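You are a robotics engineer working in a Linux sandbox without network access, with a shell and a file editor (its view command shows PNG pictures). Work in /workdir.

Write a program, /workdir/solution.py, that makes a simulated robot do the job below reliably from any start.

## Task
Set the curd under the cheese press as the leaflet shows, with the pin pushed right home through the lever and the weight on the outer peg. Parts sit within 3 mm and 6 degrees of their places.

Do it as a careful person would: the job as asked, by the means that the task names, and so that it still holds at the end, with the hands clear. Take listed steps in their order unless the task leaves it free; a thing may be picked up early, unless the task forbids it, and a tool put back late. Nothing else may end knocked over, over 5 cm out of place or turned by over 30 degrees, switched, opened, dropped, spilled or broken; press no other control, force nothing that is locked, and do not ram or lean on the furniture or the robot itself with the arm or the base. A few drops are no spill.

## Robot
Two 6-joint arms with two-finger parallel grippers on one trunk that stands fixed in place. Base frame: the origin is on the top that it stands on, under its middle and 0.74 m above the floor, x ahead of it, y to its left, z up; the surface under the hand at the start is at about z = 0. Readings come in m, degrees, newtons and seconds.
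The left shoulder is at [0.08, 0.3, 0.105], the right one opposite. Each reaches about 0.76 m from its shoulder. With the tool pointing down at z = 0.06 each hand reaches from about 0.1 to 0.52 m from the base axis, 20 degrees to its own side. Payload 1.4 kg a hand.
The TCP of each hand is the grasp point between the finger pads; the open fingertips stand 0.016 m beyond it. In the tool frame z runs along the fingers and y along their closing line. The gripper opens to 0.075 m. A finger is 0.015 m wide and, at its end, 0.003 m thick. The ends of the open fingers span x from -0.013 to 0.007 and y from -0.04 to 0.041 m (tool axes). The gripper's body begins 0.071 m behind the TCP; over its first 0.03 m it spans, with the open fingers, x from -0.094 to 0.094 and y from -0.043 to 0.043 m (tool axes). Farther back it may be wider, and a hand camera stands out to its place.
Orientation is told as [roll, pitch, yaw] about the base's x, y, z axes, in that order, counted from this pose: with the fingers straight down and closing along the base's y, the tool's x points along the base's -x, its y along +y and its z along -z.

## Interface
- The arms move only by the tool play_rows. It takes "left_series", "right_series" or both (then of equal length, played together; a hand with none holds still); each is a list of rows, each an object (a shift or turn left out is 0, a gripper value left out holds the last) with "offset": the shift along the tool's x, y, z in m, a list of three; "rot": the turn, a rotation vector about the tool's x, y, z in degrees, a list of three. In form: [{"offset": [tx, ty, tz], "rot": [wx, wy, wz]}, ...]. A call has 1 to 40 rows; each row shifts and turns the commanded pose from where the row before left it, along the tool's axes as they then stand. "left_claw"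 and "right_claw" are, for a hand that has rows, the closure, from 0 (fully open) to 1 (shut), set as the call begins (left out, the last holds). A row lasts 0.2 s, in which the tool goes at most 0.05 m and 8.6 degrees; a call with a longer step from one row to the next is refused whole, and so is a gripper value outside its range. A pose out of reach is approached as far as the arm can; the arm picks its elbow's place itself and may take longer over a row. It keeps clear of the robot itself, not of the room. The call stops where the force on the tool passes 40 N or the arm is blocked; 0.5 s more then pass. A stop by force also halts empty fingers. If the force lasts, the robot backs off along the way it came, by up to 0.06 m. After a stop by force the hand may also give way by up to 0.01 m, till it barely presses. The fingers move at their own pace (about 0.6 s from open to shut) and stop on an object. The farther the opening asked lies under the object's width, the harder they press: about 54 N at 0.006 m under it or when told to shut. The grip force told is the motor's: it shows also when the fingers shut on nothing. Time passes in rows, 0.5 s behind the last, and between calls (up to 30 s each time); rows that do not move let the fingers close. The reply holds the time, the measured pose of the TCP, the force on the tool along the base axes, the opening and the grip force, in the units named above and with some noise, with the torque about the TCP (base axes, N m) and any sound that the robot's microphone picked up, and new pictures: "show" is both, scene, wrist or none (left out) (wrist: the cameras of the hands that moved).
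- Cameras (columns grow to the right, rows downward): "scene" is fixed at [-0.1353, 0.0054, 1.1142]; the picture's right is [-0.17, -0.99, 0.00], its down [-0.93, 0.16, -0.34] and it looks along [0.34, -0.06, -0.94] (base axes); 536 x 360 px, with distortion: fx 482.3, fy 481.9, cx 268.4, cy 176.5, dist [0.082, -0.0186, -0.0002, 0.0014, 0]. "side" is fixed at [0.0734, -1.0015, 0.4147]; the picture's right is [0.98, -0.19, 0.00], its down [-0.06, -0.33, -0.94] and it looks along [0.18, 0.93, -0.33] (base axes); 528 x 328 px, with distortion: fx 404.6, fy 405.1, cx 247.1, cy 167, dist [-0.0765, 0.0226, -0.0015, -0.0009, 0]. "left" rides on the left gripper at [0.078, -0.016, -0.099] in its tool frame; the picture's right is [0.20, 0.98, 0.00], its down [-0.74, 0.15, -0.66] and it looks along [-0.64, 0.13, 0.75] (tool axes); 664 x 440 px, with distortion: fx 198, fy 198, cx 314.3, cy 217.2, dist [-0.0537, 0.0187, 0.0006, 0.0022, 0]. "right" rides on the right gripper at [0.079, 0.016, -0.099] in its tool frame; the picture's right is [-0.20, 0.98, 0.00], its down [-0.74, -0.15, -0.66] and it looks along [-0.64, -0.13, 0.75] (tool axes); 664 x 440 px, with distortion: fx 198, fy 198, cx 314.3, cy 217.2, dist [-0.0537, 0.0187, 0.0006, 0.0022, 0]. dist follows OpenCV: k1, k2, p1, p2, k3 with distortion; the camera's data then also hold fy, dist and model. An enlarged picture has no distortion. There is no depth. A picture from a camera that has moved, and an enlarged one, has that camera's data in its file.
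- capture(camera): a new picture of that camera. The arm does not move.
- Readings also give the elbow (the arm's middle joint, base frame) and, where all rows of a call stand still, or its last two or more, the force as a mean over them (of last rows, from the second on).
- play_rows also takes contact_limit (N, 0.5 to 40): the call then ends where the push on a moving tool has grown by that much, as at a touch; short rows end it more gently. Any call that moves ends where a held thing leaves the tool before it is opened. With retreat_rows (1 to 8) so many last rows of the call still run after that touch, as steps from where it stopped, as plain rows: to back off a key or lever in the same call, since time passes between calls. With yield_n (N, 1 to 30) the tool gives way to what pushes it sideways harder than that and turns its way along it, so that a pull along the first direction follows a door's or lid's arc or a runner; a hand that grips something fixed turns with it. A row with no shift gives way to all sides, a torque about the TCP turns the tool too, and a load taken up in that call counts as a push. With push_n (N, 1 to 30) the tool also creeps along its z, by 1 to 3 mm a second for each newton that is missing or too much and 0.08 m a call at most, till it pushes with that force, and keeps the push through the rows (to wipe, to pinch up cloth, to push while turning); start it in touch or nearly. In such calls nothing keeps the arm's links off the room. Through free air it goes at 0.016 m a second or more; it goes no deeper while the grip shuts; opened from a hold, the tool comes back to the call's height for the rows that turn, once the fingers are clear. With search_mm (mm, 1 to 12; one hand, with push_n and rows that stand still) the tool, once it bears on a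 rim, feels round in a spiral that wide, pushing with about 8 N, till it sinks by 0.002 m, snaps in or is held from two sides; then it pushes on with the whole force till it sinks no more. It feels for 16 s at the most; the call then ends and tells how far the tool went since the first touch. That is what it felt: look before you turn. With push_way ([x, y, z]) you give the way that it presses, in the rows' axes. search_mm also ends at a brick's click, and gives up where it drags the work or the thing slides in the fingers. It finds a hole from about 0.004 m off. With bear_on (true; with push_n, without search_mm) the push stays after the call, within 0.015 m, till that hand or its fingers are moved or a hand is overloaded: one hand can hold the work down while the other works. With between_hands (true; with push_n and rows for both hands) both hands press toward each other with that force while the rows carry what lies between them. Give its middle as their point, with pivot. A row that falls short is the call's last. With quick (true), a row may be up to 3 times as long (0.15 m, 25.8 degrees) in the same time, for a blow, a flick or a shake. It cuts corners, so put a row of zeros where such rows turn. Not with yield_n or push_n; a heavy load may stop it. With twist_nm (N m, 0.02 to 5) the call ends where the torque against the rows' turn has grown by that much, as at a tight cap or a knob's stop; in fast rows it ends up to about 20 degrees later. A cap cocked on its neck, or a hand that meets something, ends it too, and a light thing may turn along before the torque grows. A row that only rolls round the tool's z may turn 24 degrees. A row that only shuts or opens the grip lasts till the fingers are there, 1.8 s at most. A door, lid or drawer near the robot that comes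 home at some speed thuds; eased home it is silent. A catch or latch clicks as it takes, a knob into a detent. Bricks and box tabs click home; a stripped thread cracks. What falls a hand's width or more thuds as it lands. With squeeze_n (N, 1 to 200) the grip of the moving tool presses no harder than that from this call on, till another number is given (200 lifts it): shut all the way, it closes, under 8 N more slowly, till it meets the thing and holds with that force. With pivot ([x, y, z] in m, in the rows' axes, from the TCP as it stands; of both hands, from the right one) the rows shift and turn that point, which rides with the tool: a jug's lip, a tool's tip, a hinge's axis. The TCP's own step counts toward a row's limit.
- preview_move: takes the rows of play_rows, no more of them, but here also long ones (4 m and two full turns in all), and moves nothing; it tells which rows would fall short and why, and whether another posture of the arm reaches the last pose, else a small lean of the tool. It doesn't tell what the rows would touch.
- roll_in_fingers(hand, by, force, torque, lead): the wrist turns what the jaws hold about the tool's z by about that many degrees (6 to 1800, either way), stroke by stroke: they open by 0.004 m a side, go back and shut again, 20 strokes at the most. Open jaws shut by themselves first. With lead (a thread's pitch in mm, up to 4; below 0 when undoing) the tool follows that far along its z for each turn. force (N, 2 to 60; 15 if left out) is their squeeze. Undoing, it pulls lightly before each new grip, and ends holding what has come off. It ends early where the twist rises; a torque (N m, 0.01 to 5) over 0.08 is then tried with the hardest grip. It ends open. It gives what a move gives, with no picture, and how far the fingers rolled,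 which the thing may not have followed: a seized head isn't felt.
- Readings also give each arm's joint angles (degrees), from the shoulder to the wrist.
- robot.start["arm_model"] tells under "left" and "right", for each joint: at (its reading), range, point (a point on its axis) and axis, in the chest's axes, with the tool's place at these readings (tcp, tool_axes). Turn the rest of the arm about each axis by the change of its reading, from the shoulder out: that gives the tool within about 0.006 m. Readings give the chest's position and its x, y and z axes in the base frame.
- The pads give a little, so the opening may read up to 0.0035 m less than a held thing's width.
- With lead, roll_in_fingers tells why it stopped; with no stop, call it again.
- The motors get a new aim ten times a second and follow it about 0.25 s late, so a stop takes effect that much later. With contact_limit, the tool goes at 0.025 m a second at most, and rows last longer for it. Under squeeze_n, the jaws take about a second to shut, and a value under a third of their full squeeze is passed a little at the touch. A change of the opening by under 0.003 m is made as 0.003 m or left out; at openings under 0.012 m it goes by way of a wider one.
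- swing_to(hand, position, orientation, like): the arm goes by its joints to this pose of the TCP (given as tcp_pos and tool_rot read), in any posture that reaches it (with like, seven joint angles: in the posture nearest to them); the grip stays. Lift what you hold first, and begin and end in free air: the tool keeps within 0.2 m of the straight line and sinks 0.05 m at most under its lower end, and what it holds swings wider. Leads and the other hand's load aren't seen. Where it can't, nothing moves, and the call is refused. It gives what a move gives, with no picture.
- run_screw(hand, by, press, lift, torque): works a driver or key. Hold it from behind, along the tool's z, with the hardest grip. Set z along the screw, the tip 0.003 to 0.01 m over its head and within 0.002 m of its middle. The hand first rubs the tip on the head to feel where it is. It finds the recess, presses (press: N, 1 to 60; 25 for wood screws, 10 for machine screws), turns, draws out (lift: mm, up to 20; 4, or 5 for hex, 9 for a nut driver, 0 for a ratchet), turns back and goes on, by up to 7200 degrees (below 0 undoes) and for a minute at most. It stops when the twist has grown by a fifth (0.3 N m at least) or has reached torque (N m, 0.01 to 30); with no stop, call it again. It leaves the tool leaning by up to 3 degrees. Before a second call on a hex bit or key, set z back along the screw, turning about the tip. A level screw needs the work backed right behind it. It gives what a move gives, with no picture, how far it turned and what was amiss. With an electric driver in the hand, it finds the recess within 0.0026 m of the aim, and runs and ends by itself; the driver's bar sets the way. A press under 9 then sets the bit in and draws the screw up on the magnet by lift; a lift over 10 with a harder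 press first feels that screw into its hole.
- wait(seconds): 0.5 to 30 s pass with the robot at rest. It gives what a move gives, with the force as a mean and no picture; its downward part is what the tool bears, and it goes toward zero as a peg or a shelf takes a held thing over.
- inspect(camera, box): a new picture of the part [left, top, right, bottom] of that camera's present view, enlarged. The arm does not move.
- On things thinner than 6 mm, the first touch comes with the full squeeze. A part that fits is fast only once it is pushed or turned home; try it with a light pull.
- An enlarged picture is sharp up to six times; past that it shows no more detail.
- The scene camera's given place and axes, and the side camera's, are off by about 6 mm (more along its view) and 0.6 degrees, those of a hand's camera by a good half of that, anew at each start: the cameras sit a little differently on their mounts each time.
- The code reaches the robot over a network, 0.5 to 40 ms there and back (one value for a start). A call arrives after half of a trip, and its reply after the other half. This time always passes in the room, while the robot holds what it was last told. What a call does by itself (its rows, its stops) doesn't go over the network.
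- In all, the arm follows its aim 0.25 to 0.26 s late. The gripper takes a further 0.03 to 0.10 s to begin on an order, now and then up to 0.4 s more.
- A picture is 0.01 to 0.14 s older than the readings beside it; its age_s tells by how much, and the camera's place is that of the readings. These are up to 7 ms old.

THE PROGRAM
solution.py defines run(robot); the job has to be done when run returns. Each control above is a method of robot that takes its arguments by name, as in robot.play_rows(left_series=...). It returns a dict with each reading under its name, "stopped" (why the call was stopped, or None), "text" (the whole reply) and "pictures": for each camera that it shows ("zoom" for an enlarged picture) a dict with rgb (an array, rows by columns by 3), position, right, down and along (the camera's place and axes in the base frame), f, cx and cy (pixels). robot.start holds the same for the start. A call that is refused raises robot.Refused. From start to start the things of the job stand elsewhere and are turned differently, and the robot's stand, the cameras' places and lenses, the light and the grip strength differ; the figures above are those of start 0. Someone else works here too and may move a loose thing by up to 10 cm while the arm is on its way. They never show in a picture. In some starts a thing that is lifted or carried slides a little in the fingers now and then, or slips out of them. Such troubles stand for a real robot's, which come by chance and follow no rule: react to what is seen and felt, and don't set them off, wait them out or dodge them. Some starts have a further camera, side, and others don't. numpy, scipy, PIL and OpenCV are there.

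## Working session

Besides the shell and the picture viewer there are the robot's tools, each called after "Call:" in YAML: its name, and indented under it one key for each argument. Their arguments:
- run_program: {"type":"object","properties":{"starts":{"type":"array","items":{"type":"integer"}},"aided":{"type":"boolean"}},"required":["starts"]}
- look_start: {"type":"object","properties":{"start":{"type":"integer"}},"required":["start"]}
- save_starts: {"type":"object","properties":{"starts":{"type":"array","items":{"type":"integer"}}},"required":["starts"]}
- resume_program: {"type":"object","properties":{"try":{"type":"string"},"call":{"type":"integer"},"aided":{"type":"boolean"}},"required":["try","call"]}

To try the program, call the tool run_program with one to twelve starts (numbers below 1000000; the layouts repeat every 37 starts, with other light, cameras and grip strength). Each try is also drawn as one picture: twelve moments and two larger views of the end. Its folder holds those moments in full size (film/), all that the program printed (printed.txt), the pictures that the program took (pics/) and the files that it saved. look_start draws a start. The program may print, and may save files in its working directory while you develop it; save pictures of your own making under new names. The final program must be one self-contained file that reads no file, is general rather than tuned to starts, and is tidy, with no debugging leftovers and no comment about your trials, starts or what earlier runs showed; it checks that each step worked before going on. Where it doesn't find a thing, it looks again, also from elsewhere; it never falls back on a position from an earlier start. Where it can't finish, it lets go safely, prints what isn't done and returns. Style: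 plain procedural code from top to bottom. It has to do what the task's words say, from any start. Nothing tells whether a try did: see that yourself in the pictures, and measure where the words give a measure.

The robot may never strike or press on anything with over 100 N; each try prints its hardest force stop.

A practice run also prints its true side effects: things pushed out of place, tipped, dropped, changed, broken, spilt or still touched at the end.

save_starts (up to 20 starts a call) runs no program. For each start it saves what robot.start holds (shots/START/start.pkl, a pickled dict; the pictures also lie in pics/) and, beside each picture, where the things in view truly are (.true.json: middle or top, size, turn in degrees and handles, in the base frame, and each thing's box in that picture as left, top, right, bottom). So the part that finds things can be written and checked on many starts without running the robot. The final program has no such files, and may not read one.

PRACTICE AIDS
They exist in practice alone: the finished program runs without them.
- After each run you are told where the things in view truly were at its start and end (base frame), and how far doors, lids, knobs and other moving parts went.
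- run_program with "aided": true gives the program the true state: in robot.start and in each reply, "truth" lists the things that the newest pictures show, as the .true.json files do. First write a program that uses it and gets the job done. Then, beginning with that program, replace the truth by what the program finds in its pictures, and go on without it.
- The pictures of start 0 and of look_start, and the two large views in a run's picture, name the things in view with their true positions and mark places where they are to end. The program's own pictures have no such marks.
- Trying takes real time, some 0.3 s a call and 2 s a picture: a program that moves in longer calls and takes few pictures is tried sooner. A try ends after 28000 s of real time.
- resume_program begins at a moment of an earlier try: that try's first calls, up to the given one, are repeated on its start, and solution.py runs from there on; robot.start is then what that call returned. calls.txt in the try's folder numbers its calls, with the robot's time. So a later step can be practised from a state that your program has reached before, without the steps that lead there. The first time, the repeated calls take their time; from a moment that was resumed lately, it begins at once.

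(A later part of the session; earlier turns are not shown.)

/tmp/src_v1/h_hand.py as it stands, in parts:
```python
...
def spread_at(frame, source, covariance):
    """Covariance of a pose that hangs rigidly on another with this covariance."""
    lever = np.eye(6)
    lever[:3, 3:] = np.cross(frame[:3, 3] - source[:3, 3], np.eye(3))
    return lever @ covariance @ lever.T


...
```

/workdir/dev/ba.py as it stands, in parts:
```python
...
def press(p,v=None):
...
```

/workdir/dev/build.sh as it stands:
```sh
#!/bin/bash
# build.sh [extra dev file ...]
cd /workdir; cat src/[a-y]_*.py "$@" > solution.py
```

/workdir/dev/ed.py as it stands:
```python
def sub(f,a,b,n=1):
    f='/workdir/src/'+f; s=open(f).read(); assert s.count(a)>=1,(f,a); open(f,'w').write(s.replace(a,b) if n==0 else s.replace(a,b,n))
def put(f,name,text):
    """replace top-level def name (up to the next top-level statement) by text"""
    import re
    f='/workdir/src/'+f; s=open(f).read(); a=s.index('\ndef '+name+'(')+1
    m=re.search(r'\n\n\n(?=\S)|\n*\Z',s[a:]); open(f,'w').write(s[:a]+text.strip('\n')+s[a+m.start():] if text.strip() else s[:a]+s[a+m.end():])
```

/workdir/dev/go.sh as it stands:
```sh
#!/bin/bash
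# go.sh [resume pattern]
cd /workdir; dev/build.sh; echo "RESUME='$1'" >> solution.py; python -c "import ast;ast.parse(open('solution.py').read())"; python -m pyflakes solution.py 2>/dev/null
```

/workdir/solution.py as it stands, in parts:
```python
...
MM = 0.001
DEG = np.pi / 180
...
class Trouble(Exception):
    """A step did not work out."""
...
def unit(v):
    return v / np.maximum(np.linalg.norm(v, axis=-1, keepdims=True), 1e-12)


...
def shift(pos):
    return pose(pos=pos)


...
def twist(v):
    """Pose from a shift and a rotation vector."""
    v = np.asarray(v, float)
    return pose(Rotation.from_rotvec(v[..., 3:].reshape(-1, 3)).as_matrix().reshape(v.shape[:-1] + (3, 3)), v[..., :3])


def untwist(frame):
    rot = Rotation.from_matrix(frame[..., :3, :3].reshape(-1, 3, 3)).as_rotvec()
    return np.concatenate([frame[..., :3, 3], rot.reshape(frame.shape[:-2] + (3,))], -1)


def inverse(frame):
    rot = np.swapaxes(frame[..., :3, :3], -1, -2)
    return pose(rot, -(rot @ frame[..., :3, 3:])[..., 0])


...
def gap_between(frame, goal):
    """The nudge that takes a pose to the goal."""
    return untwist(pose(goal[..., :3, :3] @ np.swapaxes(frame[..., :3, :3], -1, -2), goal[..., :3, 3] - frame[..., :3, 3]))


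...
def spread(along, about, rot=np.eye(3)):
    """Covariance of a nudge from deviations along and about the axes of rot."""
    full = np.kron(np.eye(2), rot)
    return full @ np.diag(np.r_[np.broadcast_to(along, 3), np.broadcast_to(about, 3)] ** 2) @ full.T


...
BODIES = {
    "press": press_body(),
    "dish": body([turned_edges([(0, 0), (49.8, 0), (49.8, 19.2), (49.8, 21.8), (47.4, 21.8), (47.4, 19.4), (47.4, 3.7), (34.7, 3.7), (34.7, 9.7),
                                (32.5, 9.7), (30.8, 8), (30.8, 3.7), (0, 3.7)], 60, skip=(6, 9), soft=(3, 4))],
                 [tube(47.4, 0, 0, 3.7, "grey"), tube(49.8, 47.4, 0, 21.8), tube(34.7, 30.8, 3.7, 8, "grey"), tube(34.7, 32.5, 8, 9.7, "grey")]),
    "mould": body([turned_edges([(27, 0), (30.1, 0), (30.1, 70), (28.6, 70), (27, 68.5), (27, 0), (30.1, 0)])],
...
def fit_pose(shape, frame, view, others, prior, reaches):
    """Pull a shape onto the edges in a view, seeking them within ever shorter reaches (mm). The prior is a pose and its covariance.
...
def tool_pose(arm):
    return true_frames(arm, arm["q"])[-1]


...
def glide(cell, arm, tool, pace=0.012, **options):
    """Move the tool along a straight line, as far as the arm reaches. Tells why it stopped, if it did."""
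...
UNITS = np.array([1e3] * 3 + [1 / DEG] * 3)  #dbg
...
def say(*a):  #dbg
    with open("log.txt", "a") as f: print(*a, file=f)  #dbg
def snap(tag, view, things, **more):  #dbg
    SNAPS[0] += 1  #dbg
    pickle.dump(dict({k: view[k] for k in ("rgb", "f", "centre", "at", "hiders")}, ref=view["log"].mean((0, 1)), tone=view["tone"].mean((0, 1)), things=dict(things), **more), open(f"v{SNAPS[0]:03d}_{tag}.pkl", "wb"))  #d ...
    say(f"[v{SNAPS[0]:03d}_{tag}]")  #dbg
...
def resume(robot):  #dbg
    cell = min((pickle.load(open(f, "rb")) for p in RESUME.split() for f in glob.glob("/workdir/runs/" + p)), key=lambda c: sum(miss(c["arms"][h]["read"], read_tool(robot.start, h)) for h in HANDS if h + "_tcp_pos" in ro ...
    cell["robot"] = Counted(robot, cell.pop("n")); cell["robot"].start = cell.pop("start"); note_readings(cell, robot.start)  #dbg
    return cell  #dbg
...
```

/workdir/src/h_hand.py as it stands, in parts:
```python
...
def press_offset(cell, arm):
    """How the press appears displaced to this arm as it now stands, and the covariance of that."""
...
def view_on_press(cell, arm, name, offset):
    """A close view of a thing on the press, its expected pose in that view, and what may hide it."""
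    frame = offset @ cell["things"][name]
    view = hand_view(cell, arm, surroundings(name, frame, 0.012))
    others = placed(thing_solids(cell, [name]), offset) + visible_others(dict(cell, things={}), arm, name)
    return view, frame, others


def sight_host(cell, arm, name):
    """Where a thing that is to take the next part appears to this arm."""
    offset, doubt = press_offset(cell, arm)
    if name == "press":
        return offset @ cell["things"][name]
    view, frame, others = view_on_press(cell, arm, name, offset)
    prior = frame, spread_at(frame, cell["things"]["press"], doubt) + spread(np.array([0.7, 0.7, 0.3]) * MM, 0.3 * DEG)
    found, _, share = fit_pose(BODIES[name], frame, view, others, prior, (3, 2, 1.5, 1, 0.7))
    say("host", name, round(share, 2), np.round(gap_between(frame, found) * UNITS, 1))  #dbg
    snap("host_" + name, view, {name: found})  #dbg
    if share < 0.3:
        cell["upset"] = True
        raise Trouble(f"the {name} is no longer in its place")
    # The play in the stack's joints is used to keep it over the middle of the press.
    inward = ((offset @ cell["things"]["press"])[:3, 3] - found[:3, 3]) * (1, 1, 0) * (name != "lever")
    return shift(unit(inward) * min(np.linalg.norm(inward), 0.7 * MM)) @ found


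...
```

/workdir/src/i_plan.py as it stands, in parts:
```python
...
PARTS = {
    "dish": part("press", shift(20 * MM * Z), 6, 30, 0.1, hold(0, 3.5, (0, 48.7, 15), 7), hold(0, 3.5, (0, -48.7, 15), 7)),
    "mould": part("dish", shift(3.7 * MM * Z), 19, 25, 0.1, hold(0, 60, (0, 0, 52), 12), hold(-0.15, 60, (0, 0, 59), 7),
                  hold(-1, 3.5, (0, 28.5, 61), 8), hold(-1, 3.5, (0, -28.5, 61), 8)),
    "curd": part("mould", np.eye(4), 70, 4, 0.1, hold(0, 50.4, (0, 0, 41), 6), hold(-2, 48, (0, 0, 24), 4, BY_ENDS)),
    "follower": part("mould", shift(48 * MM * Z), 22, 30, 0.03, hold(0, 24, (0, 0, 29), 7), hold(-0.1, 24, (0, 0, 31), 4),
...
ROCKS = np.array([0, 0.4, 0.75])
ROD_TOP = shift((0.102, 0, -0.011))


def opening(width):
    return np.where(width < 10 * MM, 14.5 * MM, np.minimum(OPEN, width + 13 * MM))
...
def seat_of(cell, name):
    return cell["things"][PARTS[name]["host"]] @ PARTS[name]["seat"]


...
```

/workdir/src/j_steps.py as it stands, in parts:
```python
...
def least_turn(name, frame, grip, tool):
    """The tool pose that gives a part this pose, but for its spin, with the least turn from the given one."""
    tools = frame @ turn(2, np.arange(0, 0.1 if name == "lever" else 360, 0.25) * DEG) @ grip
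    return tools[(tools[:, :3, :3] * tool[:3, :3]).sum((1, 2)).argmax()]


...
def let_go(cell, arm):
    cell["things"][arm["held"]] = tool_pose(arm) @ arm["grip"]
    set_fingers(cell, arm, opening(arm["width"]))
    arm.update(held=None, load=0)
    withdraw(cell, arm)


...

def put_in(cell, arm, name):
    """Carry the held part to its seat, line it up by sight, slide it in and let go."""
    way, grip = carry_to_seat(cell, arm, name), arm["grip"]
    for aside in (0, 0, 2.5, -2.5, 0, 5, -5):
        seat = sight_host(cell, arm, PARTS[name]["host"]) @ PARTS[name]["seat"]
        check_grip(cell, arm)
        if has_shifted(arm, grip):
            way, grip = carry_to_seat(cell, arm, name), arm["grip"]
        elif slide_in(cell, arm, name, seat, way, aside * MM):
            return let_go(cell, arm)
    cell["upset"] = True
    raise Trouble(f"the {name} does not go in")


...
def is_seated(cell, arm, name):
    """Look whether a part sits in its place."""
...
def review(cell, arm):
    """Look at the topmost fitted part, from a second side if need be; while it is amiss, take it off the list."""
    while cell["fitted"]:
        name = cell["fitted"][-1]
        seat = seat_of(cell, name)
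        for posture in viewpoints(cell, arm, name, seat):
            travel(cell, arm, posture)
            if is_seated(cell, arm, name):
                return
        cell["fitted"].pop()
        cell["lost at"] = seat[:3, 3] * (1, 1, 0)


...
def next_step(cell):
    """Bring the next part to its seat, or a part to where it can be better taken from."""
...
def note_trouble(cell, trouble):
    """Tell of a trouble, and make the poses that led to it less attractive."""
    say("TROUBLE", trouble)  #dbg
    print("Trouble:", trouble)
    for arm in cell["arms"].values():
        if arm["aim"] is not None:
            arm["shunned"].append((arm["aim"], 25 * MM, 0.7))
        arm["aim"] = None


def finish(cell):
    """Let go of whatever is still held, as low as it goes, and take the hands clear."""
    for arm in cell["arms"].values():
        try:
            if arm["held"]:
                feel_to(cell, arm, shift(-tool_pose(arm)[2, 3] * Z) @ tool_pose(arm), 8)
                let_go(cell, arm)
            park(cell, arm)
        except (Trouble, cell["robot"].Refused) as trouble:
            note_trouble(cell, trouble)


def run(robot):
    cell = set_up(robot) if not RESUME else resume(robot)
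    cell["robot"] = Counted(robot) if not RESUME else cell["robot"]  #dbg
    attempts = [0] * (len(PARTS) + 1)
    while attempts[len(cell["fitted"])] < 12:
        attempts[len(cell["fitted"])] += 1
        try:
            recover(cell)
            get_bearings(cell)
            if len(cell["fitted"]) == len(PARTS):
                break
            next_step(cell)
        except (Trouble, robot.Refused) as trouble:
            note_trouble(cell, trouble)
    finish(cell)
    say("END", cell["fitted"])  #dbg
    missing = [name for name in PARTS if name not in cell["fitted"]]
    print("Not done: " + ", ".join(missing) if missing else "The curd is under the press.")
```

```bash
cd /workdir/dev; python - <<'E'
from ed import *
put('h_hand.py','sight_host','''
def sight_host(cell, arm, name, offset, doubt):
    """Where a thing that is to take the next part appears to this arm, given how the press appears to it."""
    if name == "press":
        return offset @ cell["things"][name]
    view, frame, others = view_on_press(cell, arm, name, offset)
    along, about = ((0.6, 0.6, 0.5), (0.4, 0.25, 1.5)) if name == "lever" else ((0.7, 0.7, 0.3), 0.3)
    play = spread(np.array(along) * MM, np.array(about) * DEG, frame[:3, :3])
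    prior = frame, spread_at(frame, cell["things"]["press"], doubt) + play
    found, _, share = fit_pose(BODIES[name], frame, view, others, prior, (6, 5, 4) * (name == "lever") + (3, 2, 1.5, 1, 0.7))
    say("host", name, round(share, 2), np.round(gap_between(frame, found) * UNITS, 1))  #dbg
    snap("host_" + name, view, {name: found})  #dbg
    if share < 0.3:
        cell["upset"] = True
        raise Trouble(f"the {name} is no longer in its place")
    # The play in the stack's joints is used to keep it over the middle of the press.
    inward = ((offset @ cell["things"]["press"])[:3, 3] - found[:3, 3]) * (1, 1, 0) * (name != "lever")
    return shift(unit(inward) * min(np.linalg.norm(inward), 0.7 * MM)) @ found
''')
sub('h_hand.py','''    play = spread(np.array(along) * MM, np.array(about) * DEG, frame[:3, :3])
    prior = frame, spread_at(frame, cell["things"]["press"], doubt) + play
''','''    prior = frame, spread_at(frame, cell["things"]["press"], doubt) + spread(np.array(along) * MM, np.array(about) * DEG, frame[:3, :3])
''')
sub('j_steps.py','''def put_in(cell, arm, name):''','''def load_lever(cell, arm, seat):
    """With the weight on its peg, swing the lever into line with the press, and go down with it until it bears the weight."""
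    for share in (-0.4, -0.3, 0, 0.5, 1):
        glide(cell, arm, least_turn("weight", seat @ twist(share * SAG), inverse(arm["grip"]), arm["aim"]), 0.002, contact_limit=12)
        say("load", np.round(untwist(inverse(seat) @ tool_pose(arm) @ arm["grip"]) * UNITS, 1), arm["force"])  #dbg


def put_in(cell, arm, name):''')
sub('j_steps.py','''        seat = sight_host(cell, arm, PARTS[name]["host"]) @ PARTS[name]["seat"]
''','''        offset, doubt = press_offset(cell, arm)
        seat = sight_host(cell, arm, PARTS[name]["host"], offset, doubt) @ PARTS[name]["seat"]
''')
sub('j_steps.py','''            return let_go(cell, arm)
    cell["upset"]''','''            if name == "weight":
                load_lever(cell, arm, offset @ seat_of(cell, name))
            return let_go(cell, arm)
    cell["upset"]''')
sub('j_steps.py','''            if is_seated(cell, arm, name):
                return
''','''            if is_seated(cell, arm, name):
                if name == "lever":  # the fork and the rod hold it more closely than one view can tell
                    cell["things"][name] = seat
                return
''')
sub('i_plan.py','''ROD_TOP = shift((0.102, 0, -0.011))
''','''ROD_TOP = shift((0.102, 0, -0.011))
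# How the weight moves as the lever takes its load.
SAG = np.array([0.5 * MM, 0, -4.5 * MM, 0, 1.5 * DEG, 0])
''')
E
cd ..; cat > dev/x_lev.py <<'E'
_play = play
def play(cell, arm, tools, **options):
    out = _play(cell, arm, tools, **options)
    if cell.get("watch"):
        r = cell["robot"].r.capture(camera=arm["hand"])
        t = r["truth"]
        t = t["things"] if isinstance(t, dict) else t
        est = tool_pose(arm) @ arm["grip"] if arm["held"] == "weight" else None
        say("TRUTH", [(th["centre"], th["tilt"]) for th in t if th["name"] in ("press lever", "iron weight")], arm["gap"], np.round(untwist(tool_pose(arm))[:3] * 1000, 1),
                    None if est is None else np.round(untwist(est)[:3] * 1000, 1))
    return out
_slide_in = slide_in
def slide_in(cell, arm, name, seat, way, aside):
    cell["watch"] = True
    say("seat", np.round(untwist(seat) * UNITS, 1), np.round(untwist(cell["things"]["press"]) * UNITS, 1))
    return _slide_in(cell, arm, name, seat, way, aside)
def run(robot):
    cell = resume(robot)
    cell["things"]["lever"] = seat_of(cell, "lever")
    next_step(cell)
E
dev/build.sh dev/x_lev.py; echo "RESUME='025_start0/cp*_weight* 025_start17/cp*_weight* 025_start19/cp*_weight*'" >> solution.py
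```

```text
(no output)
```

Call:
resume_program:
  try: "025_start17"
  call: 402
  aided: true

```text
start 17: the program ran to its end; ended at 548 s after 53 calls; force stops 0; side effects: none; picture: runs/030_start17/film.png
truly, at the start (base frame, m): whey dish middle [0.413, 0.249, 0.011], turned 21.0 degrees; cheese mould middle [0.163, 0.085, 0.035], turned -117.0 degrees; cheese curd middle [0.202, 0.179, 0.024], turned -105.0 degrees; wooden follower middle [0.255, -0.426, 0.018], turned -130.0 degrees; push rod middle [0.184, -0.003, 0.022], turned 88.0 degrees; press lever middle [0.472, -0.105, 0.028], turned 91.0 degrees; pivot pin middle [0.354, -0.154, 0.01], turned -73.0 degrees; iron weight middle [0.221, -0.202, 0.023], turned 83.0 degrees; lever rest middle [0.44, -0.281, 0.007], turned -99.0 degrees; pin rest middle [0.35, -0.225, 0.014], turned -90.0 degrees; curd slate middle [0.275, 0.345, 0.004], turned -90.0 degrees; rod rest middle [0.255, -0.315, 0.01], turned -90.0 degrees; ripening cheese middle [0.65, -0.365, 0.034], turned -90.0 degrees; ripening cheese middle [0.65, -0.44, 0.034], turned -90.0 degrees; ripening slats middle [0.65, -0.44, 0.007], turned -90.0 degrees; ripening cheese middle [0.65, -0.515, 0.034], turned -90.0 degrees
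truly, at the end (base frame, m): whey dish middle [0.3, 0.016, 0.031], turned -9.0 degrees; cheese mould middle [0.301, 0.015, 0.059], turned -117.0 degrees; wooden follower middle [0.3, 0.015, 0.09], turned -41.0 degrees; push rod middle [0.3, 0.015, 0.116], turned 73.0 degrees; press lever middle [0.3, -0.003, 0.158], turned -90.0 degrees; pivot pin middle [0.292, 0.105, 0.15], turned -90.0 degrees; iron weight middle [0.299, -0.106, 0.182], turned 53.0 degrees; pin rest middle [0.35, -0.225, 0.014], turned -90.0 degrees; rod rest middle [0.255, -0.315, 0.01], turned -90.0 degrees; lever rest middle [0.44, -0.281, 0.007], turned -99.0 degrees; leaflet middle [0.622, -0.011, 0.133], turned -94.0 degrees
```

Call:
resume_program:
  try: "025_start0"
  call: 369
  aided: true

```text
start 0: the program ran to its end; ended at 516 s after 57 calls; force stops 0; side effects: none; picture: runs/031_start0/film.png
truly, at the start (base frame, m): whey dish middle [0.366, 0.279, 0.011], turned 107.0 degrees; cheese mould middle [0.405, -0.037, 0.035], turned 160.0 degrees; cheese curd middle [0.247, 0.169, 0.031], turned 98.0 degrees; wooden follower middle [0.09, -0.454, 0.018], turned 125.0 degrees; push rod middle [0.137, -0.185, 0.022], turned -126.0 degrees; press lever middle [0.446, -0.326, 0.035], turned -69.0 degrees; pivot pin middle [0.318, -0.195, 0.01], turned -40.0 degrees; iron weight middle [0.284, -0.349, 0.023], turned -163.0 degrees; lever rest middle [0.447, -0.328, 0.007], turned -69.0 degrees; pin rest middle [0.3, -0.275, 0.014], turned -90.0 degrees; rod rest middle [0.205, -0.365, 0.01], turned -90.0 degrees; curd slate middle [0.208, 0.183, 0.004], turned -63.0 degrees; ripening cheese middle [0.6, -0.415, 0.034], turned -90.0 degrees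; leaflet middle [0.589, 0.1, 0.133], turned -85.0 degrees; ripening cheese middle [0.6, -0.49, 0.034], turned -90.0 degrees; ripening slats middle [0.6, -0.49, 0.007], turned -90.0 degrees
truly, at the end (base frame, m): whey dish middle [0.249, -0.035, 0.031], turned 61.0 degrees; cheese mould middle [0.249, -0.034, 0.059], turned -155.0 degrees; wooden follower middle [0.249, -0.033, 0.09], turned -41.0 degrees; push rod middle [0.249, -0.034, 0.116], turned 174.0 degrees; press lever middle [0.25, -0.053, 0.158], turned -90.0 degrees; pivot pin middle [0.242, 0.055, 0.15], turned -90.0 degrees; iron weight middle [0.25, -0.156, 0.182], turned -88.0 degrees; pin rest middle [0.3, -0.275, 0.014], turned -90.0 degrees; rod rest middle [0.205, -0.365, 0.01], turned -90.0 degrees; lever rest middle [0.447, -0.328, 0.007], turned -69.0 degrees; curd slate middle [0.208, 0.183, 0.004], turned -63.0 degrees
```

```bash
cd /workdir; for d in 030_start17 031_start0; do grep -v "^\[v" runs/$d/log.txt | tr -s ' ' | sed -n '/^host/,$p' | cut -c1-200; done
```

```text
host lever 0.69 [ 0.1 -0.4 -0.1 0.1 -0.1 -0.3]
grip weight 0.97 0.97 [ 0. 0. -0. -0. 0.1 0. ] 0.0445
seat [ 298.6 -104.7 163.5 0.2 0.1 -90.2] [300.8 15.1 0. 0. 0. -90. ]
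TRUTH [([0.3, -0.003, 0.158], 0), ([0.3, -0.106, 0.206], 0)] 0.0445 [ 295.6 -108.9 206.7] [ 298.7 -104.9 183.6]
settle [-0.2 0.12 -0.18 0.12 -0.12 -0.05] 1
TRUTH [([0.3, -0.002, 0.158], 0), ([0.299, -0.105, 0.186], 0)] 0.0445 [ 295.4 -107.9 187.4] [ 298.6 -103.9 164.3]
feel [ 0. -0.8 -0.8 0.2 0. -0.3] [ 4.1 2. -0.7] None
grip weight 0.97 0.97 [-0.1 -0.1 0.1 0. 0. -0. ] 0.0445
inside weight [0.8 0.8 0.3]
TRUTH [([0.3, -0.002, 0.158], 0), ([0.3, -0.104, 0.188], 0)] 0.0445 [ 297.1 -107.5 188.4] [ 300.5 -103.5 165.3]
load [-0.8 0.9 1.5 0.2 -0.2 60. ] [ -3.2 -3.6 -10.1]
TRUTH [([0.3, -0.002, 0.158], 0), ([0.301, -0.105, 0.189], 1)] 0.0445 [ 297.5 -107.7 189.2] [ 300.9 -103.8 166.1]
load [-0.5 1.4 2.3 0.2 -0.6 59.9] [-2.5 -2.2 -7.5]
TRUTH [([0.3, -0.002, 0.158], 0), ([0.299, -0.105, 0.186], 0)] 0.0445 [ 296.1 -109. 186.3] [ 299.2 -105.1 163.1]
load [ 0.8 -0.3 -0.6 -0.5 -0.2 59.7] [ 4.4 4.5 -1.2]
TRUTH [([0.3, -0.002, 0.158], 1), ([0.299, -0.105, 0.184], 1)] 0.0445 [ 296.2 -109. 184.3] [ 299.4 -104.7 161.3]
load [ 0.4 -0.1 -2.5 0.3 0.7 59.8] [ 3.7 3.3 -0.1]
TRUTH [([0.3, -0.003, 0.158], 1), ([0.299, -0.105, 0.183], 2)] 0.0445 [ 296.4 -109.7 183. ] [ 299.7 -105.1 160. ]
load [ 0.8 0.2 -3.8 0.9 1.1 60. ] [1.1 2.7 0.9]
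TRUTH [([0.3, -0.003, 0.158], 1), ([0.299, -0.106, 0.182], 1)] 0.0585 [ 295.8 -110.3 182.7] [ 299.1 -105.8 159.7]
TRUTH [([0.3, -0.003, 0.158], 1), ([0.299, -0.106, 0.182], 1)] 0.0585 [ 286.9 -120.2 225. ] None
TRUTH [([0.3, -0.003, 0.158], 1), ([0.299, -0.106, 0.182], 1)] 0.0585 [ 267.1 -134.9 267.8] None
press 0.84 [-0.8 -0.2 -0.7 -0. 0. -0. ]
placed weight [0.67 0.98 0.98] [-0. -0.3 -4.6 0. 1.2 0. ]
seated weight [-4.6 0.3 1.2]
host lever 0.58 [-0.2 -0.4 -0.3 0.1 -0. -0.7]
grip weight 0.96 0.96 [ 0.1 0. -0.1 -0. -0. -0. ] 0.0447
seat [ 248.4 -155.9 162.9 0.1 0.3 -90.8] [251.1 -35.1 0. -0. -0. -90.1]
TRUTH [([0.249, -0.053, 0.158], 0), ([0.248, -0.156, 0.206], 0)] 0.0447 [ 244.1 -158.2 206.6] [ 248.3 -155.5 182.8]
TRUTH [([0.249, -0.053, 0.158], 0), ([0.247, -0.155, 0.205], 1)] 0.0447 [ 243.6 -159.3 206.6] [ 247.7 -156.2 182.8]
TRUTH [([0.249, -0.053, 0.158], 0), ([0.248, -0.156, 0.205], 0)] 0.0447 [ 244.3 -158.7 205.9] [ 248.5 -155.8 182.1]
TRUTH [([0.249, -0.053, 0.158], 0), ([0.248, -0.156, 0.205], 0)] 0.0447 [ 244.5 -159. 206. ] [ 248.7 -156. 182.2]
TRUTH [([0.249, -0.053, 0.158], 0), ([0.249, -0.155, 0.207], 0)] 0.0447 [ 244.6 -158.3 207.6] [ 248.9 -155.3 183.8]
settle [-0.37 -0.68 -0.92 -0.19 0.21 -0.18] 4
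TRUTH [([0.249, -0.053, 0.158], 0), ([0.248, -0.156, 0.186], 0)] 0.0447 [ 244.7 -159.2 187.6] [ 248.9 -156.3 163.8]
feel [-0.5 0.3 -0.9 0. -0. 0.1] [ 1.9 1.9 -2. ] None
grip weight 0.95 0.95 [-0.1 -0. 0.1 -0. -0. 0. ] 0.0447
inside weight [0.9 0.8 0. ]
TRUTH [([0.25, -0.053, 0.158], 1), ([0.25, -0.155, 0.187], 0)] 0.0447 [ 246.2 -158. 188.1] [ 250.7 -155.2 164.2]
load [ -0.3 -0.4 0.6 -0.5 -0.4 165.1] [-1. -2.8 -8. ]
TRUTH [([0.25, -0.053, 0.158], 1), ([0.251, -0.155, 0.188], 0)] 0.0447 [ 247.1 -157.8 188.6] [ 251.5 -155. 164.7]
load [ -0.5 0.5 1.1 -0.4 -0.3 165.2] [-1.5 -2.8 -8.9]
TRUTH [([0.25, -0.053, 0.158], 0), ([0.251, -0.155, 0.188], 0)] 0.0447 [ 247.5 -158.5 189.2] [ 252. -155.7 165.3]
load [ 0.2 0.9 1.7 -0.4 -0.3 165. ] [ 0.5 0.2 -3.4]
TRUTH [([0.25, -0.053, 0.158], 1), ([0.25, -0.156, 0.184], 1)] 0.0447 [ 246.6 -160. 185.1] [ 250.8 -156.8 161.2]
load [ 1.2 -0.2 -2.3 0.7 0.6 165.5] [ 1.6 3.3 -0.7]
TRUTH [([0.25, -0.053, 0.158], 1), ([0.25, -0.156, 0.183], 2)] 0.0447 [ 246.8 -159.7 183.4] [ 251.3 -156.1 159.7]
load [ 0.6 0.3 -3.9 2.3 -0.1 165.4] [1.5 3. 3.3]
TRUTH [([0.25, -0.053, 0.158], 1), ([0.25, -0.156, 0.182], 1)] 0.0578 [ 246.3 -160.1 183. ] [ 250.8 -156.6 159.2]
TRUTH [([0.25, -0.053, 0.158], 1), ([0.25, -0.156, 0.182], 1)] 0.0578 [ 233.6 -168.3 224.2] None
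TRUTH [([0.25, -0.053, 0.158], 1), ([0.25, -0.156, 0.182], 1)] 0.0578 [ 224.3 -144.7 256.3] None
press 0.81 [-0.4 -1. -0.5 0. 0.1 -0.1]
placed weight [0.72 0.97 0.98] [ 0.4 1.1 -4.3 0.1 1.3 -0. ]
seated weight [-4.3 1.2 1.3]
```

```bash
cd /workdir; for s in 16 8 10; do echo "=== $s"; grep -v "misfit\|^calibrate\|^press\|^checkpoint\|^settle\|^\[v\|out of reach" runs/025_start$s/log.txt | tr -s ' ' | grep -B3 -A16 "left the tool" | grep -v "^TEXT" | cut -c1-140; done; grep -h TROUBLE runs/02[345]*/log.txt | sort | uniq -c
```

```text
=== 16
plan left 5.31 15 [-84. -25. 143. 32. -6. -4.] vetoes 0
feel [1.7 0.5 0.3 0.1 0. 0.2] [0.2 0.3 2.1] None
closed curd 0.0439 [2.1 0.5 1.2 0.3 0.2 0.3]
TROUBLE stopped in row 6 (left hand): the held thing left the tool; the commanded pose is now the measured one
placed mould [0.74 0.9 0.83] [ 0.7 -2.2 -0.4 -0.3 0.1 -0. ]
seated mould [-0.4 2.3 0.3]
===== curd
survey {'leaflet': 0.97, 'cheeses': 0.7, 'dish': 0.91, 'curd': 0.83, 'lever': 0.67, 'follower': 0.86, 'pin': 0.78, 'slate': 0.83, 'weight': 
choose curd [5.27 5.59] 7.09 right None
plan right 5.59 16 [ 85. 18. 97. 52. -16. -68.] vetoes 0
look curd 0.96 [-1.1 0.7 0.7 0.3 0.5 0. ] [91. 67.9 24.6]
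plan right 5.56 16 [ 85. 19. 97. 52. -16. -68.] vetoes 0
look curd 0.96 [-0.2 -0.1 0.1 0.3 0.4 -0. ] [91. 67.7 24.7]
plan right 5.59 16 [ 85. 19. 97. 52. -16. -68.] vetoes 0
feel [ 0.4 1.9 -0.9 0.2 0.1 -0.3] [ 0.3 -0.9 2. ] None
feel [-0.4 0.9 1.2 0.3 0.1 -0. ] [-0.4 -3.4 0.1] None
closed curd 0.0435 [-0.2 -0.7 1.2 0.2 0. 0.2]
grip curd 0.65 0.66 [ 0.7 0.4 -0.3 -0.1 -0.4 -0.1] 0.0435
plan right 2.64 0 [59. 26. 73. 57. 1. -5.] vetoes 0
grip curd 0.8 0.8 [ 0.1 0. -0.1 -0. -0. -0.1] 0.0435
--
plan right 5.82 15 [-10. -1. 125. 22. 5. -0.] vetoes 0
feel [-0. 0.3 -1.6 0.2 -0. -0.2] [-2.1 0.3 0.8] None
closed rod 0.0228 [-0. 0.7 -1.7 0.3 -0. -0.3]
TROUBLE stopped in row 5 (right hand): the held thing left the tool; the commanded pose is now the measured one
placed follower [0.61 0.91 0.92] [-0.6 2. 1.1 -0. -0.3 -0. ]
seated follower [1.1 2.1 0.3]
===== rod
survey {'leaflet': 0.97, 'cheeses': 0.7, 'dish': 0.91, 'curd': 0.83, 'lever': 0.67, 'follower': 0.86, 'pin': 0.78, 'slate': 0.83, 'weight': 
choose rod [-inf 5.77] 7.27 right None
plan right 5.77 15 [-15. 1. 122. 27. -12. -32.] vetoes 0
look rod 0.71 [-1.1 -0.3 -1.3 0.1 -0.3 0. ] [ 404.3 -374.4 20.6]
plan right 5.72 15 [-16. 1. 123. 26. -12. -32.] vetoes 0
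look rod 0.71 [-0.1 0.3 -0.3 0.1 -0.2 -0. ] [ 404.1 -374.1 20.3]
plan right 5.76 15 [-15. 1. 123. 26. -12. -32.] vetoes 0
feel [-0.1 2.3 0.3 0. -0.1 -0.1] [-3.5 -0.3 0.1] None
feel [-0.7 -0.1 0.7 0. -0.2 0. ] [ 3.9 -1.8 0.7] None
closed rod 0.0231 [-1.7 0.1 0. 0.1 0.2 0.3]
grip rod 0.93 0.93 [-0.4 0.5 -0.2 -1.4 -0.2 0.8] 0.0231
plan right 2.89 0 [60. 17. 82. 47. 3. -5.] vetoes 0
grip rod 0.95 0.95 [-0.1 -0.1 0.2 -0.2 0.1 0.1] 0.0231
=== 8
plan right 4.74 66 [ 1. -23. 155. 41. 20. -103.] vetoes 0
feel [ 1.5 0.4 -1.2 0.3 -0. 0.2] [-1.4 1.2 2.2] None
closed pin 0.0187 [ 1.6 -0.6 -0.4 0.3 -0.1 0.1]
TROUBLE stopped in row 5 (right hand): the held thing left the tool; the commanded pose is now the measured one
placed lever [0.66 0.69 0.96] [ 0.4 -0.9 -0.3 0.1 -0.2 -0.3]
seated lever [-0.3 1. 0.3]
===== pin
survey {'leaflet': 0.53, 'cheeses': 0.71, 'dish': 0.93, 'curd': 0.85, 'lever': 0.78, 'follower': 0.84, 'pin': 0.7, 'slate': 0.87, 'weight': 
choose pin [-inf 5.07] 6.57 right None
plan right 5.07 44 [-27. -5. 133. 43. 4. 39.] vetoes 0
look pin 0.88 [-2.1 1. 1.5 6.6 3.1 -0.2] [ 281.2 -414.2 9.6]
plan right 4.82 8 [-30. 0. 128. 48. -1. 36.] vetoes 0
look pin 0.93 [ 0.4 0.3 -0.4 0. -0. 0.2] [ 281.7 -414. 9.2]
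plan right 5.03 8 [-30. 0. 128. 48. -1. 36.] vetoes 0
feel [-1.3 0.1 -0.6 -0.3 0.2 -0.1] [0.5 0.4 2.4] None
closed pin 0.0187 [-1.2 -0.2 -0.4 -0.3 0.1 -0.4]
grip pin 0.94 0.94 [-0.3 0.5 0.5 0.1 -0.7 0.7] 0.0187
plan right 2.32 0 [ 55. 15. 87. 46. -11. 61.] vetoes 0
grip pin 0.97 0.97 [ 0.1 0.1 -0.2 -0. -0. -0. ] 0.0184
grip pin 0.94 0.94 [ 0. 0. -0. -0. 0.1 -0. ] 0.0184
=== 10
closed dish 0.0048 [ 0.3 -1.5 0.1 -0. 0.1 0.3]
grip dish 0.89 0.89 [-0.4 -1.6 -0.4 -0.2 -0.1 0.1] 0.0048
plan left 2.62 0 [-59. 17. 104. 60. 3. 0.] vetoes 0
TROUBLE stopped in row 6 (left hand): the held thing left the tool; the commanded pose is now the measured one
===== dish
survey {'leaflet': 0.98, 'cheeses': 0.76, 'dish': 0.82, 'curd': 0.73, 'lever': 0.8, 'follower': 0.87, 'pin': 0.71, 'slate': 0.98, 'weight': 
choose dish [5.51 5.08] 7.01 left None
plan left 5.51 2 [-19. 30. 89. 61. 3. 9.] vetoes 0
look dish 0.95 [-1.8 0.3 -1.3 -0.1 -0.3 -0. ] [368.1 141.7 9.5]
plan left 5.47 2 [-19. 30. 90. 60. 3. 9.] vetoes 0
look dish 0.94 [-0.1 -0.2 -0.1 -0. -0.3 -0. ] [368. 141.5 9.5]
plan left 5.53 2 [-19. 30. 90. 60. 3. 9.] vetoes 0
feel [ 0. -0.8 -2.1 0. -0.1 -0.1] [0.7 0.1 1.7] None
feel [ 0.2 0.1 0.4 0. -0.1 -0. ] [-0.5 -0.2 1.9] None
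closed dish 0.0045 [ 0.4 0.5 0.6 -0. -0. 0.1]
grip dish 0.39 0.89 [-3.7 1.3 -0.5 0.2 -0.1 -0.1] 0.0045
plan left 2.43 0 [-53. 21. 98. 61. 3. 66.] vetoes 0
grip dish 0.84 0.84 [-0. 0.1 0. 0. -0. -0. ] 0.0045
grip dish 0.85 0.85 [ 0. -0. -0.1 -0.1 -0. 0. ] 0.0045
feel [ 0.2 -0.1 -2.5 0.2 0.3 0. ] [0.5 0.4 0.5] None
      2 TROUBLE stopped in row 5 (right hand): the held thing left the tool; the commanded pose is now the measured one
      2 TROUBLE stopped in row 6 (left hand): the held thing left the tool; the commanded pose is now the measured one
      1 TROUBLE stopped in row 8 (right hand): the held thing left the tool; the commanded pose is now the measured one
      1 TROUBLE the follower cannot be taken as planned
      1 TROUBLE the lever cannot be put in as it is held
```

```bash
cd /workdir; cat src/g_survey.py; for d in runs/02[345]*; do echo "$d $(tail -1 $d/calls.txt) $(grep -c TROUBLE $d/log.txt) $(grep -c '^=====' $d/log.txt)"; done
```

```text
# ---------------------------------------------------------------- the scene camera

SEARCH_ORDER = ("leaflet", "cheeses", "dish", "curd", "lever", "follower", "pin", "slate", "weight", "mould",
                "pin rest", "rod rest", "lever rest", "rod")
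# The room that the arms may use, about the press.
WALLS = [block((450, -900, 0), (650, 900, 900)), block((-700, 680, 0), (650, 900, 900)), block((-700, -950, 0), (650, -750, 900))]


def robot_solids(cell):
    return TRUNK + [solid for arm in cell["arms"].values() for solid in arm_solids(arm)]


def table_places(step):
    return grid(np.arange(-0.02, 0.7, step), np.arange(-0.68, 0.68, step))


def scene_view(cell):
    """The table as the scene camera shows it, joined from enlarged pictures."""
    robot, picture = cell["robot"], cell["robot"].start["pictures"]["scene"]
    view = make_view(picture, cell["scene"], [])
    pixel = pixels(view, np.pad(table_places(0.02), ((0, 0), (0, 1))))
    pixel = pixel[in_picture(view, pixel)]
    size = np.array(picture["rgb"].shape[1::-1])
    tile = size * 1.1 * MM / pixel_sizes(view, 0.3 * X)
    low, high = pixel.min(0), pixel.max(0)
    counts = np.ceil((high - low) / tile / 0.95).astype(int)
    tiles = []
    for corner in grid(*[np.linspace(low[k], high[k] - tile[k], counts[k]) for k in (0, 1)]):
        if ((pixel > corner) & (pixel < corner + tile)).all(1).sum() > 3:
            box = np.r_[corner - 4, corner + tile + 4].clip(0, np.tile(size, 2)).round().astype(int).tolist()
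            tiles.append(robot.inspect(camera="scene", box=box)["pictures"]["zoom"])
    view = plan_view(tiles, cell["scene"], robot_solids(cell))
    return toned(view, table_colour(view, thing_solids(cell)))


def levelled(frame):
    """The pose set upright on the table."""
    return shift(frame[:3, 3] * (1, 1, 0)) @ turn(2, np.arctan2(frame[1, 0], frame[0, 0]))


def tidy_pose(name, frame):
    """A turned part's pose with its y axis level, and quite upright if it nearly is."""
    if name == "lever" or name not in ODD_LIES:
        return frame
    axis, middle = frame[:3, 2], BODIES[name]["middle"]
    if abs(axis[2]) > np.cos(3 * DEG):
        axis = Z * np.sign(axis[2])
    rot = turn(2, np.arctan2(axis[1], axis[0])) @ turn(1, np.arccos(axis[2]))
    return shift(middle_of(name, frame)) @ rot @ shift(-middle)


def find_press(cell, view):
    """Find the press, and correct the scene camera so that the press stands level and the arms' feet are where they belong."""
    worth, press = search(view, "press", USUAL_LIES["press"], table_places(0.008), [], 0.008)
    if worth < 0.25:
        raise Trouble("the press is not to be seen")
    prior = press, spread((0.01, 0.01, 0.015), np.array([0.7, 0.7, 3]) * DEG)
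    press = fit_pose(BODIES["press"], press, view, [], prior, (4, 3, 2, 2, 1, 1))[0]
    mend = levelled(press) @ inverse(press)
    level = dict(view, at=mend @ view["at"], hiders=MAST + [solid for arm in cell["arms"].values() for solid in arm_solids(arm)])
    nudges = grid(span(0.045, 0.002), span(0.045, 0.002), [0], [0], [0], span(1.2 * DEG, 0.3 * DEG))
    feet = twist(nudges[(scan(level, FEET, np.eye(4), twist(nudges), [], 2 * MM) - 150 * nudges[:, 5] ** 2).argmax()])
    feet, _, share = fit_pose(FEET, feet, level, [], (feet, spread((0.01, 0.01, 1e-5), (1e-5, 1e-5, 0.3 * DEG))), (3, 2, 1))
    say("feet", np.round(untwist(feet) * UNITS, 1), round(share, 2))  #dbg
    if share > 0.4:
        mend = inverse(feet) @ mend
    view["at"], cell["scene"] = mend @ view["at"], mend @ cell["scene"]
    cell["things"]["press"] = levelled(mend @ press)
    cell["walls"] = placed(WALLS, shift(cell["things"]["press"][:3, 3]))


def find_things(cell, view, names):
    """Find these things anew. One that does not show is taken to be hidden where it was."""
    before = {name: cell["things"].pop(name) for name in names if name in cell["things"]}
    for name in names:
        places = table_places(PLACE_STEP)
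        for empty in cell["empty"].get(name, []):
            places = places[np.linalg.norm(places - empty[:2], axis=1) > 0.02]
        worth, frame = search_any_way(cell, view, name, places, thing_solids(cell))
        cell.setdefault("worth", {})[name] = worth  #dbg
        if worth > FOUND:
            cell["things"][name] = tidy_pose(name, frame)
    for name, frame in before.items():
        cell["things"].setdefault(name, frame)


def survey(cell):
    """Lean both arms back, and find all that is not yet in the press."""
    for arm in cell["arms"].values():
        park(cell, arm)
    view = scene_view(cell)
    if "press" not in cell["things"]:
        find_press(cell, view)
    find_things(cell, view, [name for name in SEARCH_ORDER if name not in cell["fitted"]])
    say("survey", {k: round(float(v), 2) for k, v in cell["worth"].items()})  #dbg
    snap("survey", view, cell["things"])  #dbg


runs/023_start11 422 506.7 s play_rows 0 9
runs/023_start12 454 584.8 s play_rows 0 10
runs/023_start15 394 498.5 s play_rows 0 9
runs/023_start18 461 633.0 s play_rows 0 10
runs/024_start13 16 14.9 s inspect 0 0
runs/024_start14 429 562.4 s play_rows 1 10
runs/024_start2 15 14.9 s inspect 0 0
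runs/024_start3 382 477.0 s play_rows 0 8
runs/024_start4 421 566.7 s play_rows 0 9
runs/024_start5 411 556.6 s play_rows 1 9
runs/024_start7 438 559.3 s play_rows 0 9
runs/024_start9 476 561.9 s play_rows 1 9
runs/025_start0 408 516.3 s play_rows 0 9
runs/025_start10 418 536.3 s play_rows 1 9
runs/025_start13 436 565.0 s play_rows 0 9
runs/025_start16 534 701.7 s play_rows 2 12
runs/025_start17 438 544.9 s play_rows 0 10
runs/025_start19 431 511.4 s play_rows 0 8
runs/025_start2 430 579.5 s play_rows 0 9
runs/025_start38 391 491.7 s play_rows 0 8
runs/025_start42 378 494.5 s play_rows 0 8
runs/025_start43 437 545.9 s play_rows 0 9
runs/025_start8 433 572.0 s play_rows 1 10
runs/025_start9 387 477.8 s play_rows 0 8
```

```bash
cd /workdir/dev; python - <<'E'
from ed import *
sub('j_steps.py','except (Trouble, cell["robot"].Refused) as trouble','except (Trouble, ValueError, cell["robot"].Refused) as trouble')
sub('j_steps.py','except (Trouble, robot.Refused) as trouble','except (Trouble, ValueError, robot.Refused) as trouble')
sub('j_steps.py','''    say("TROUBLE", trouble)  #dbg
''','''    say("TROUBLE", trouble, "" if isinstance(trouble, Trouble) else __import__("traceback").format_exc())  #dbg
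''')
E
cd ..; dev/go.sh
```

```text
(no output)
```

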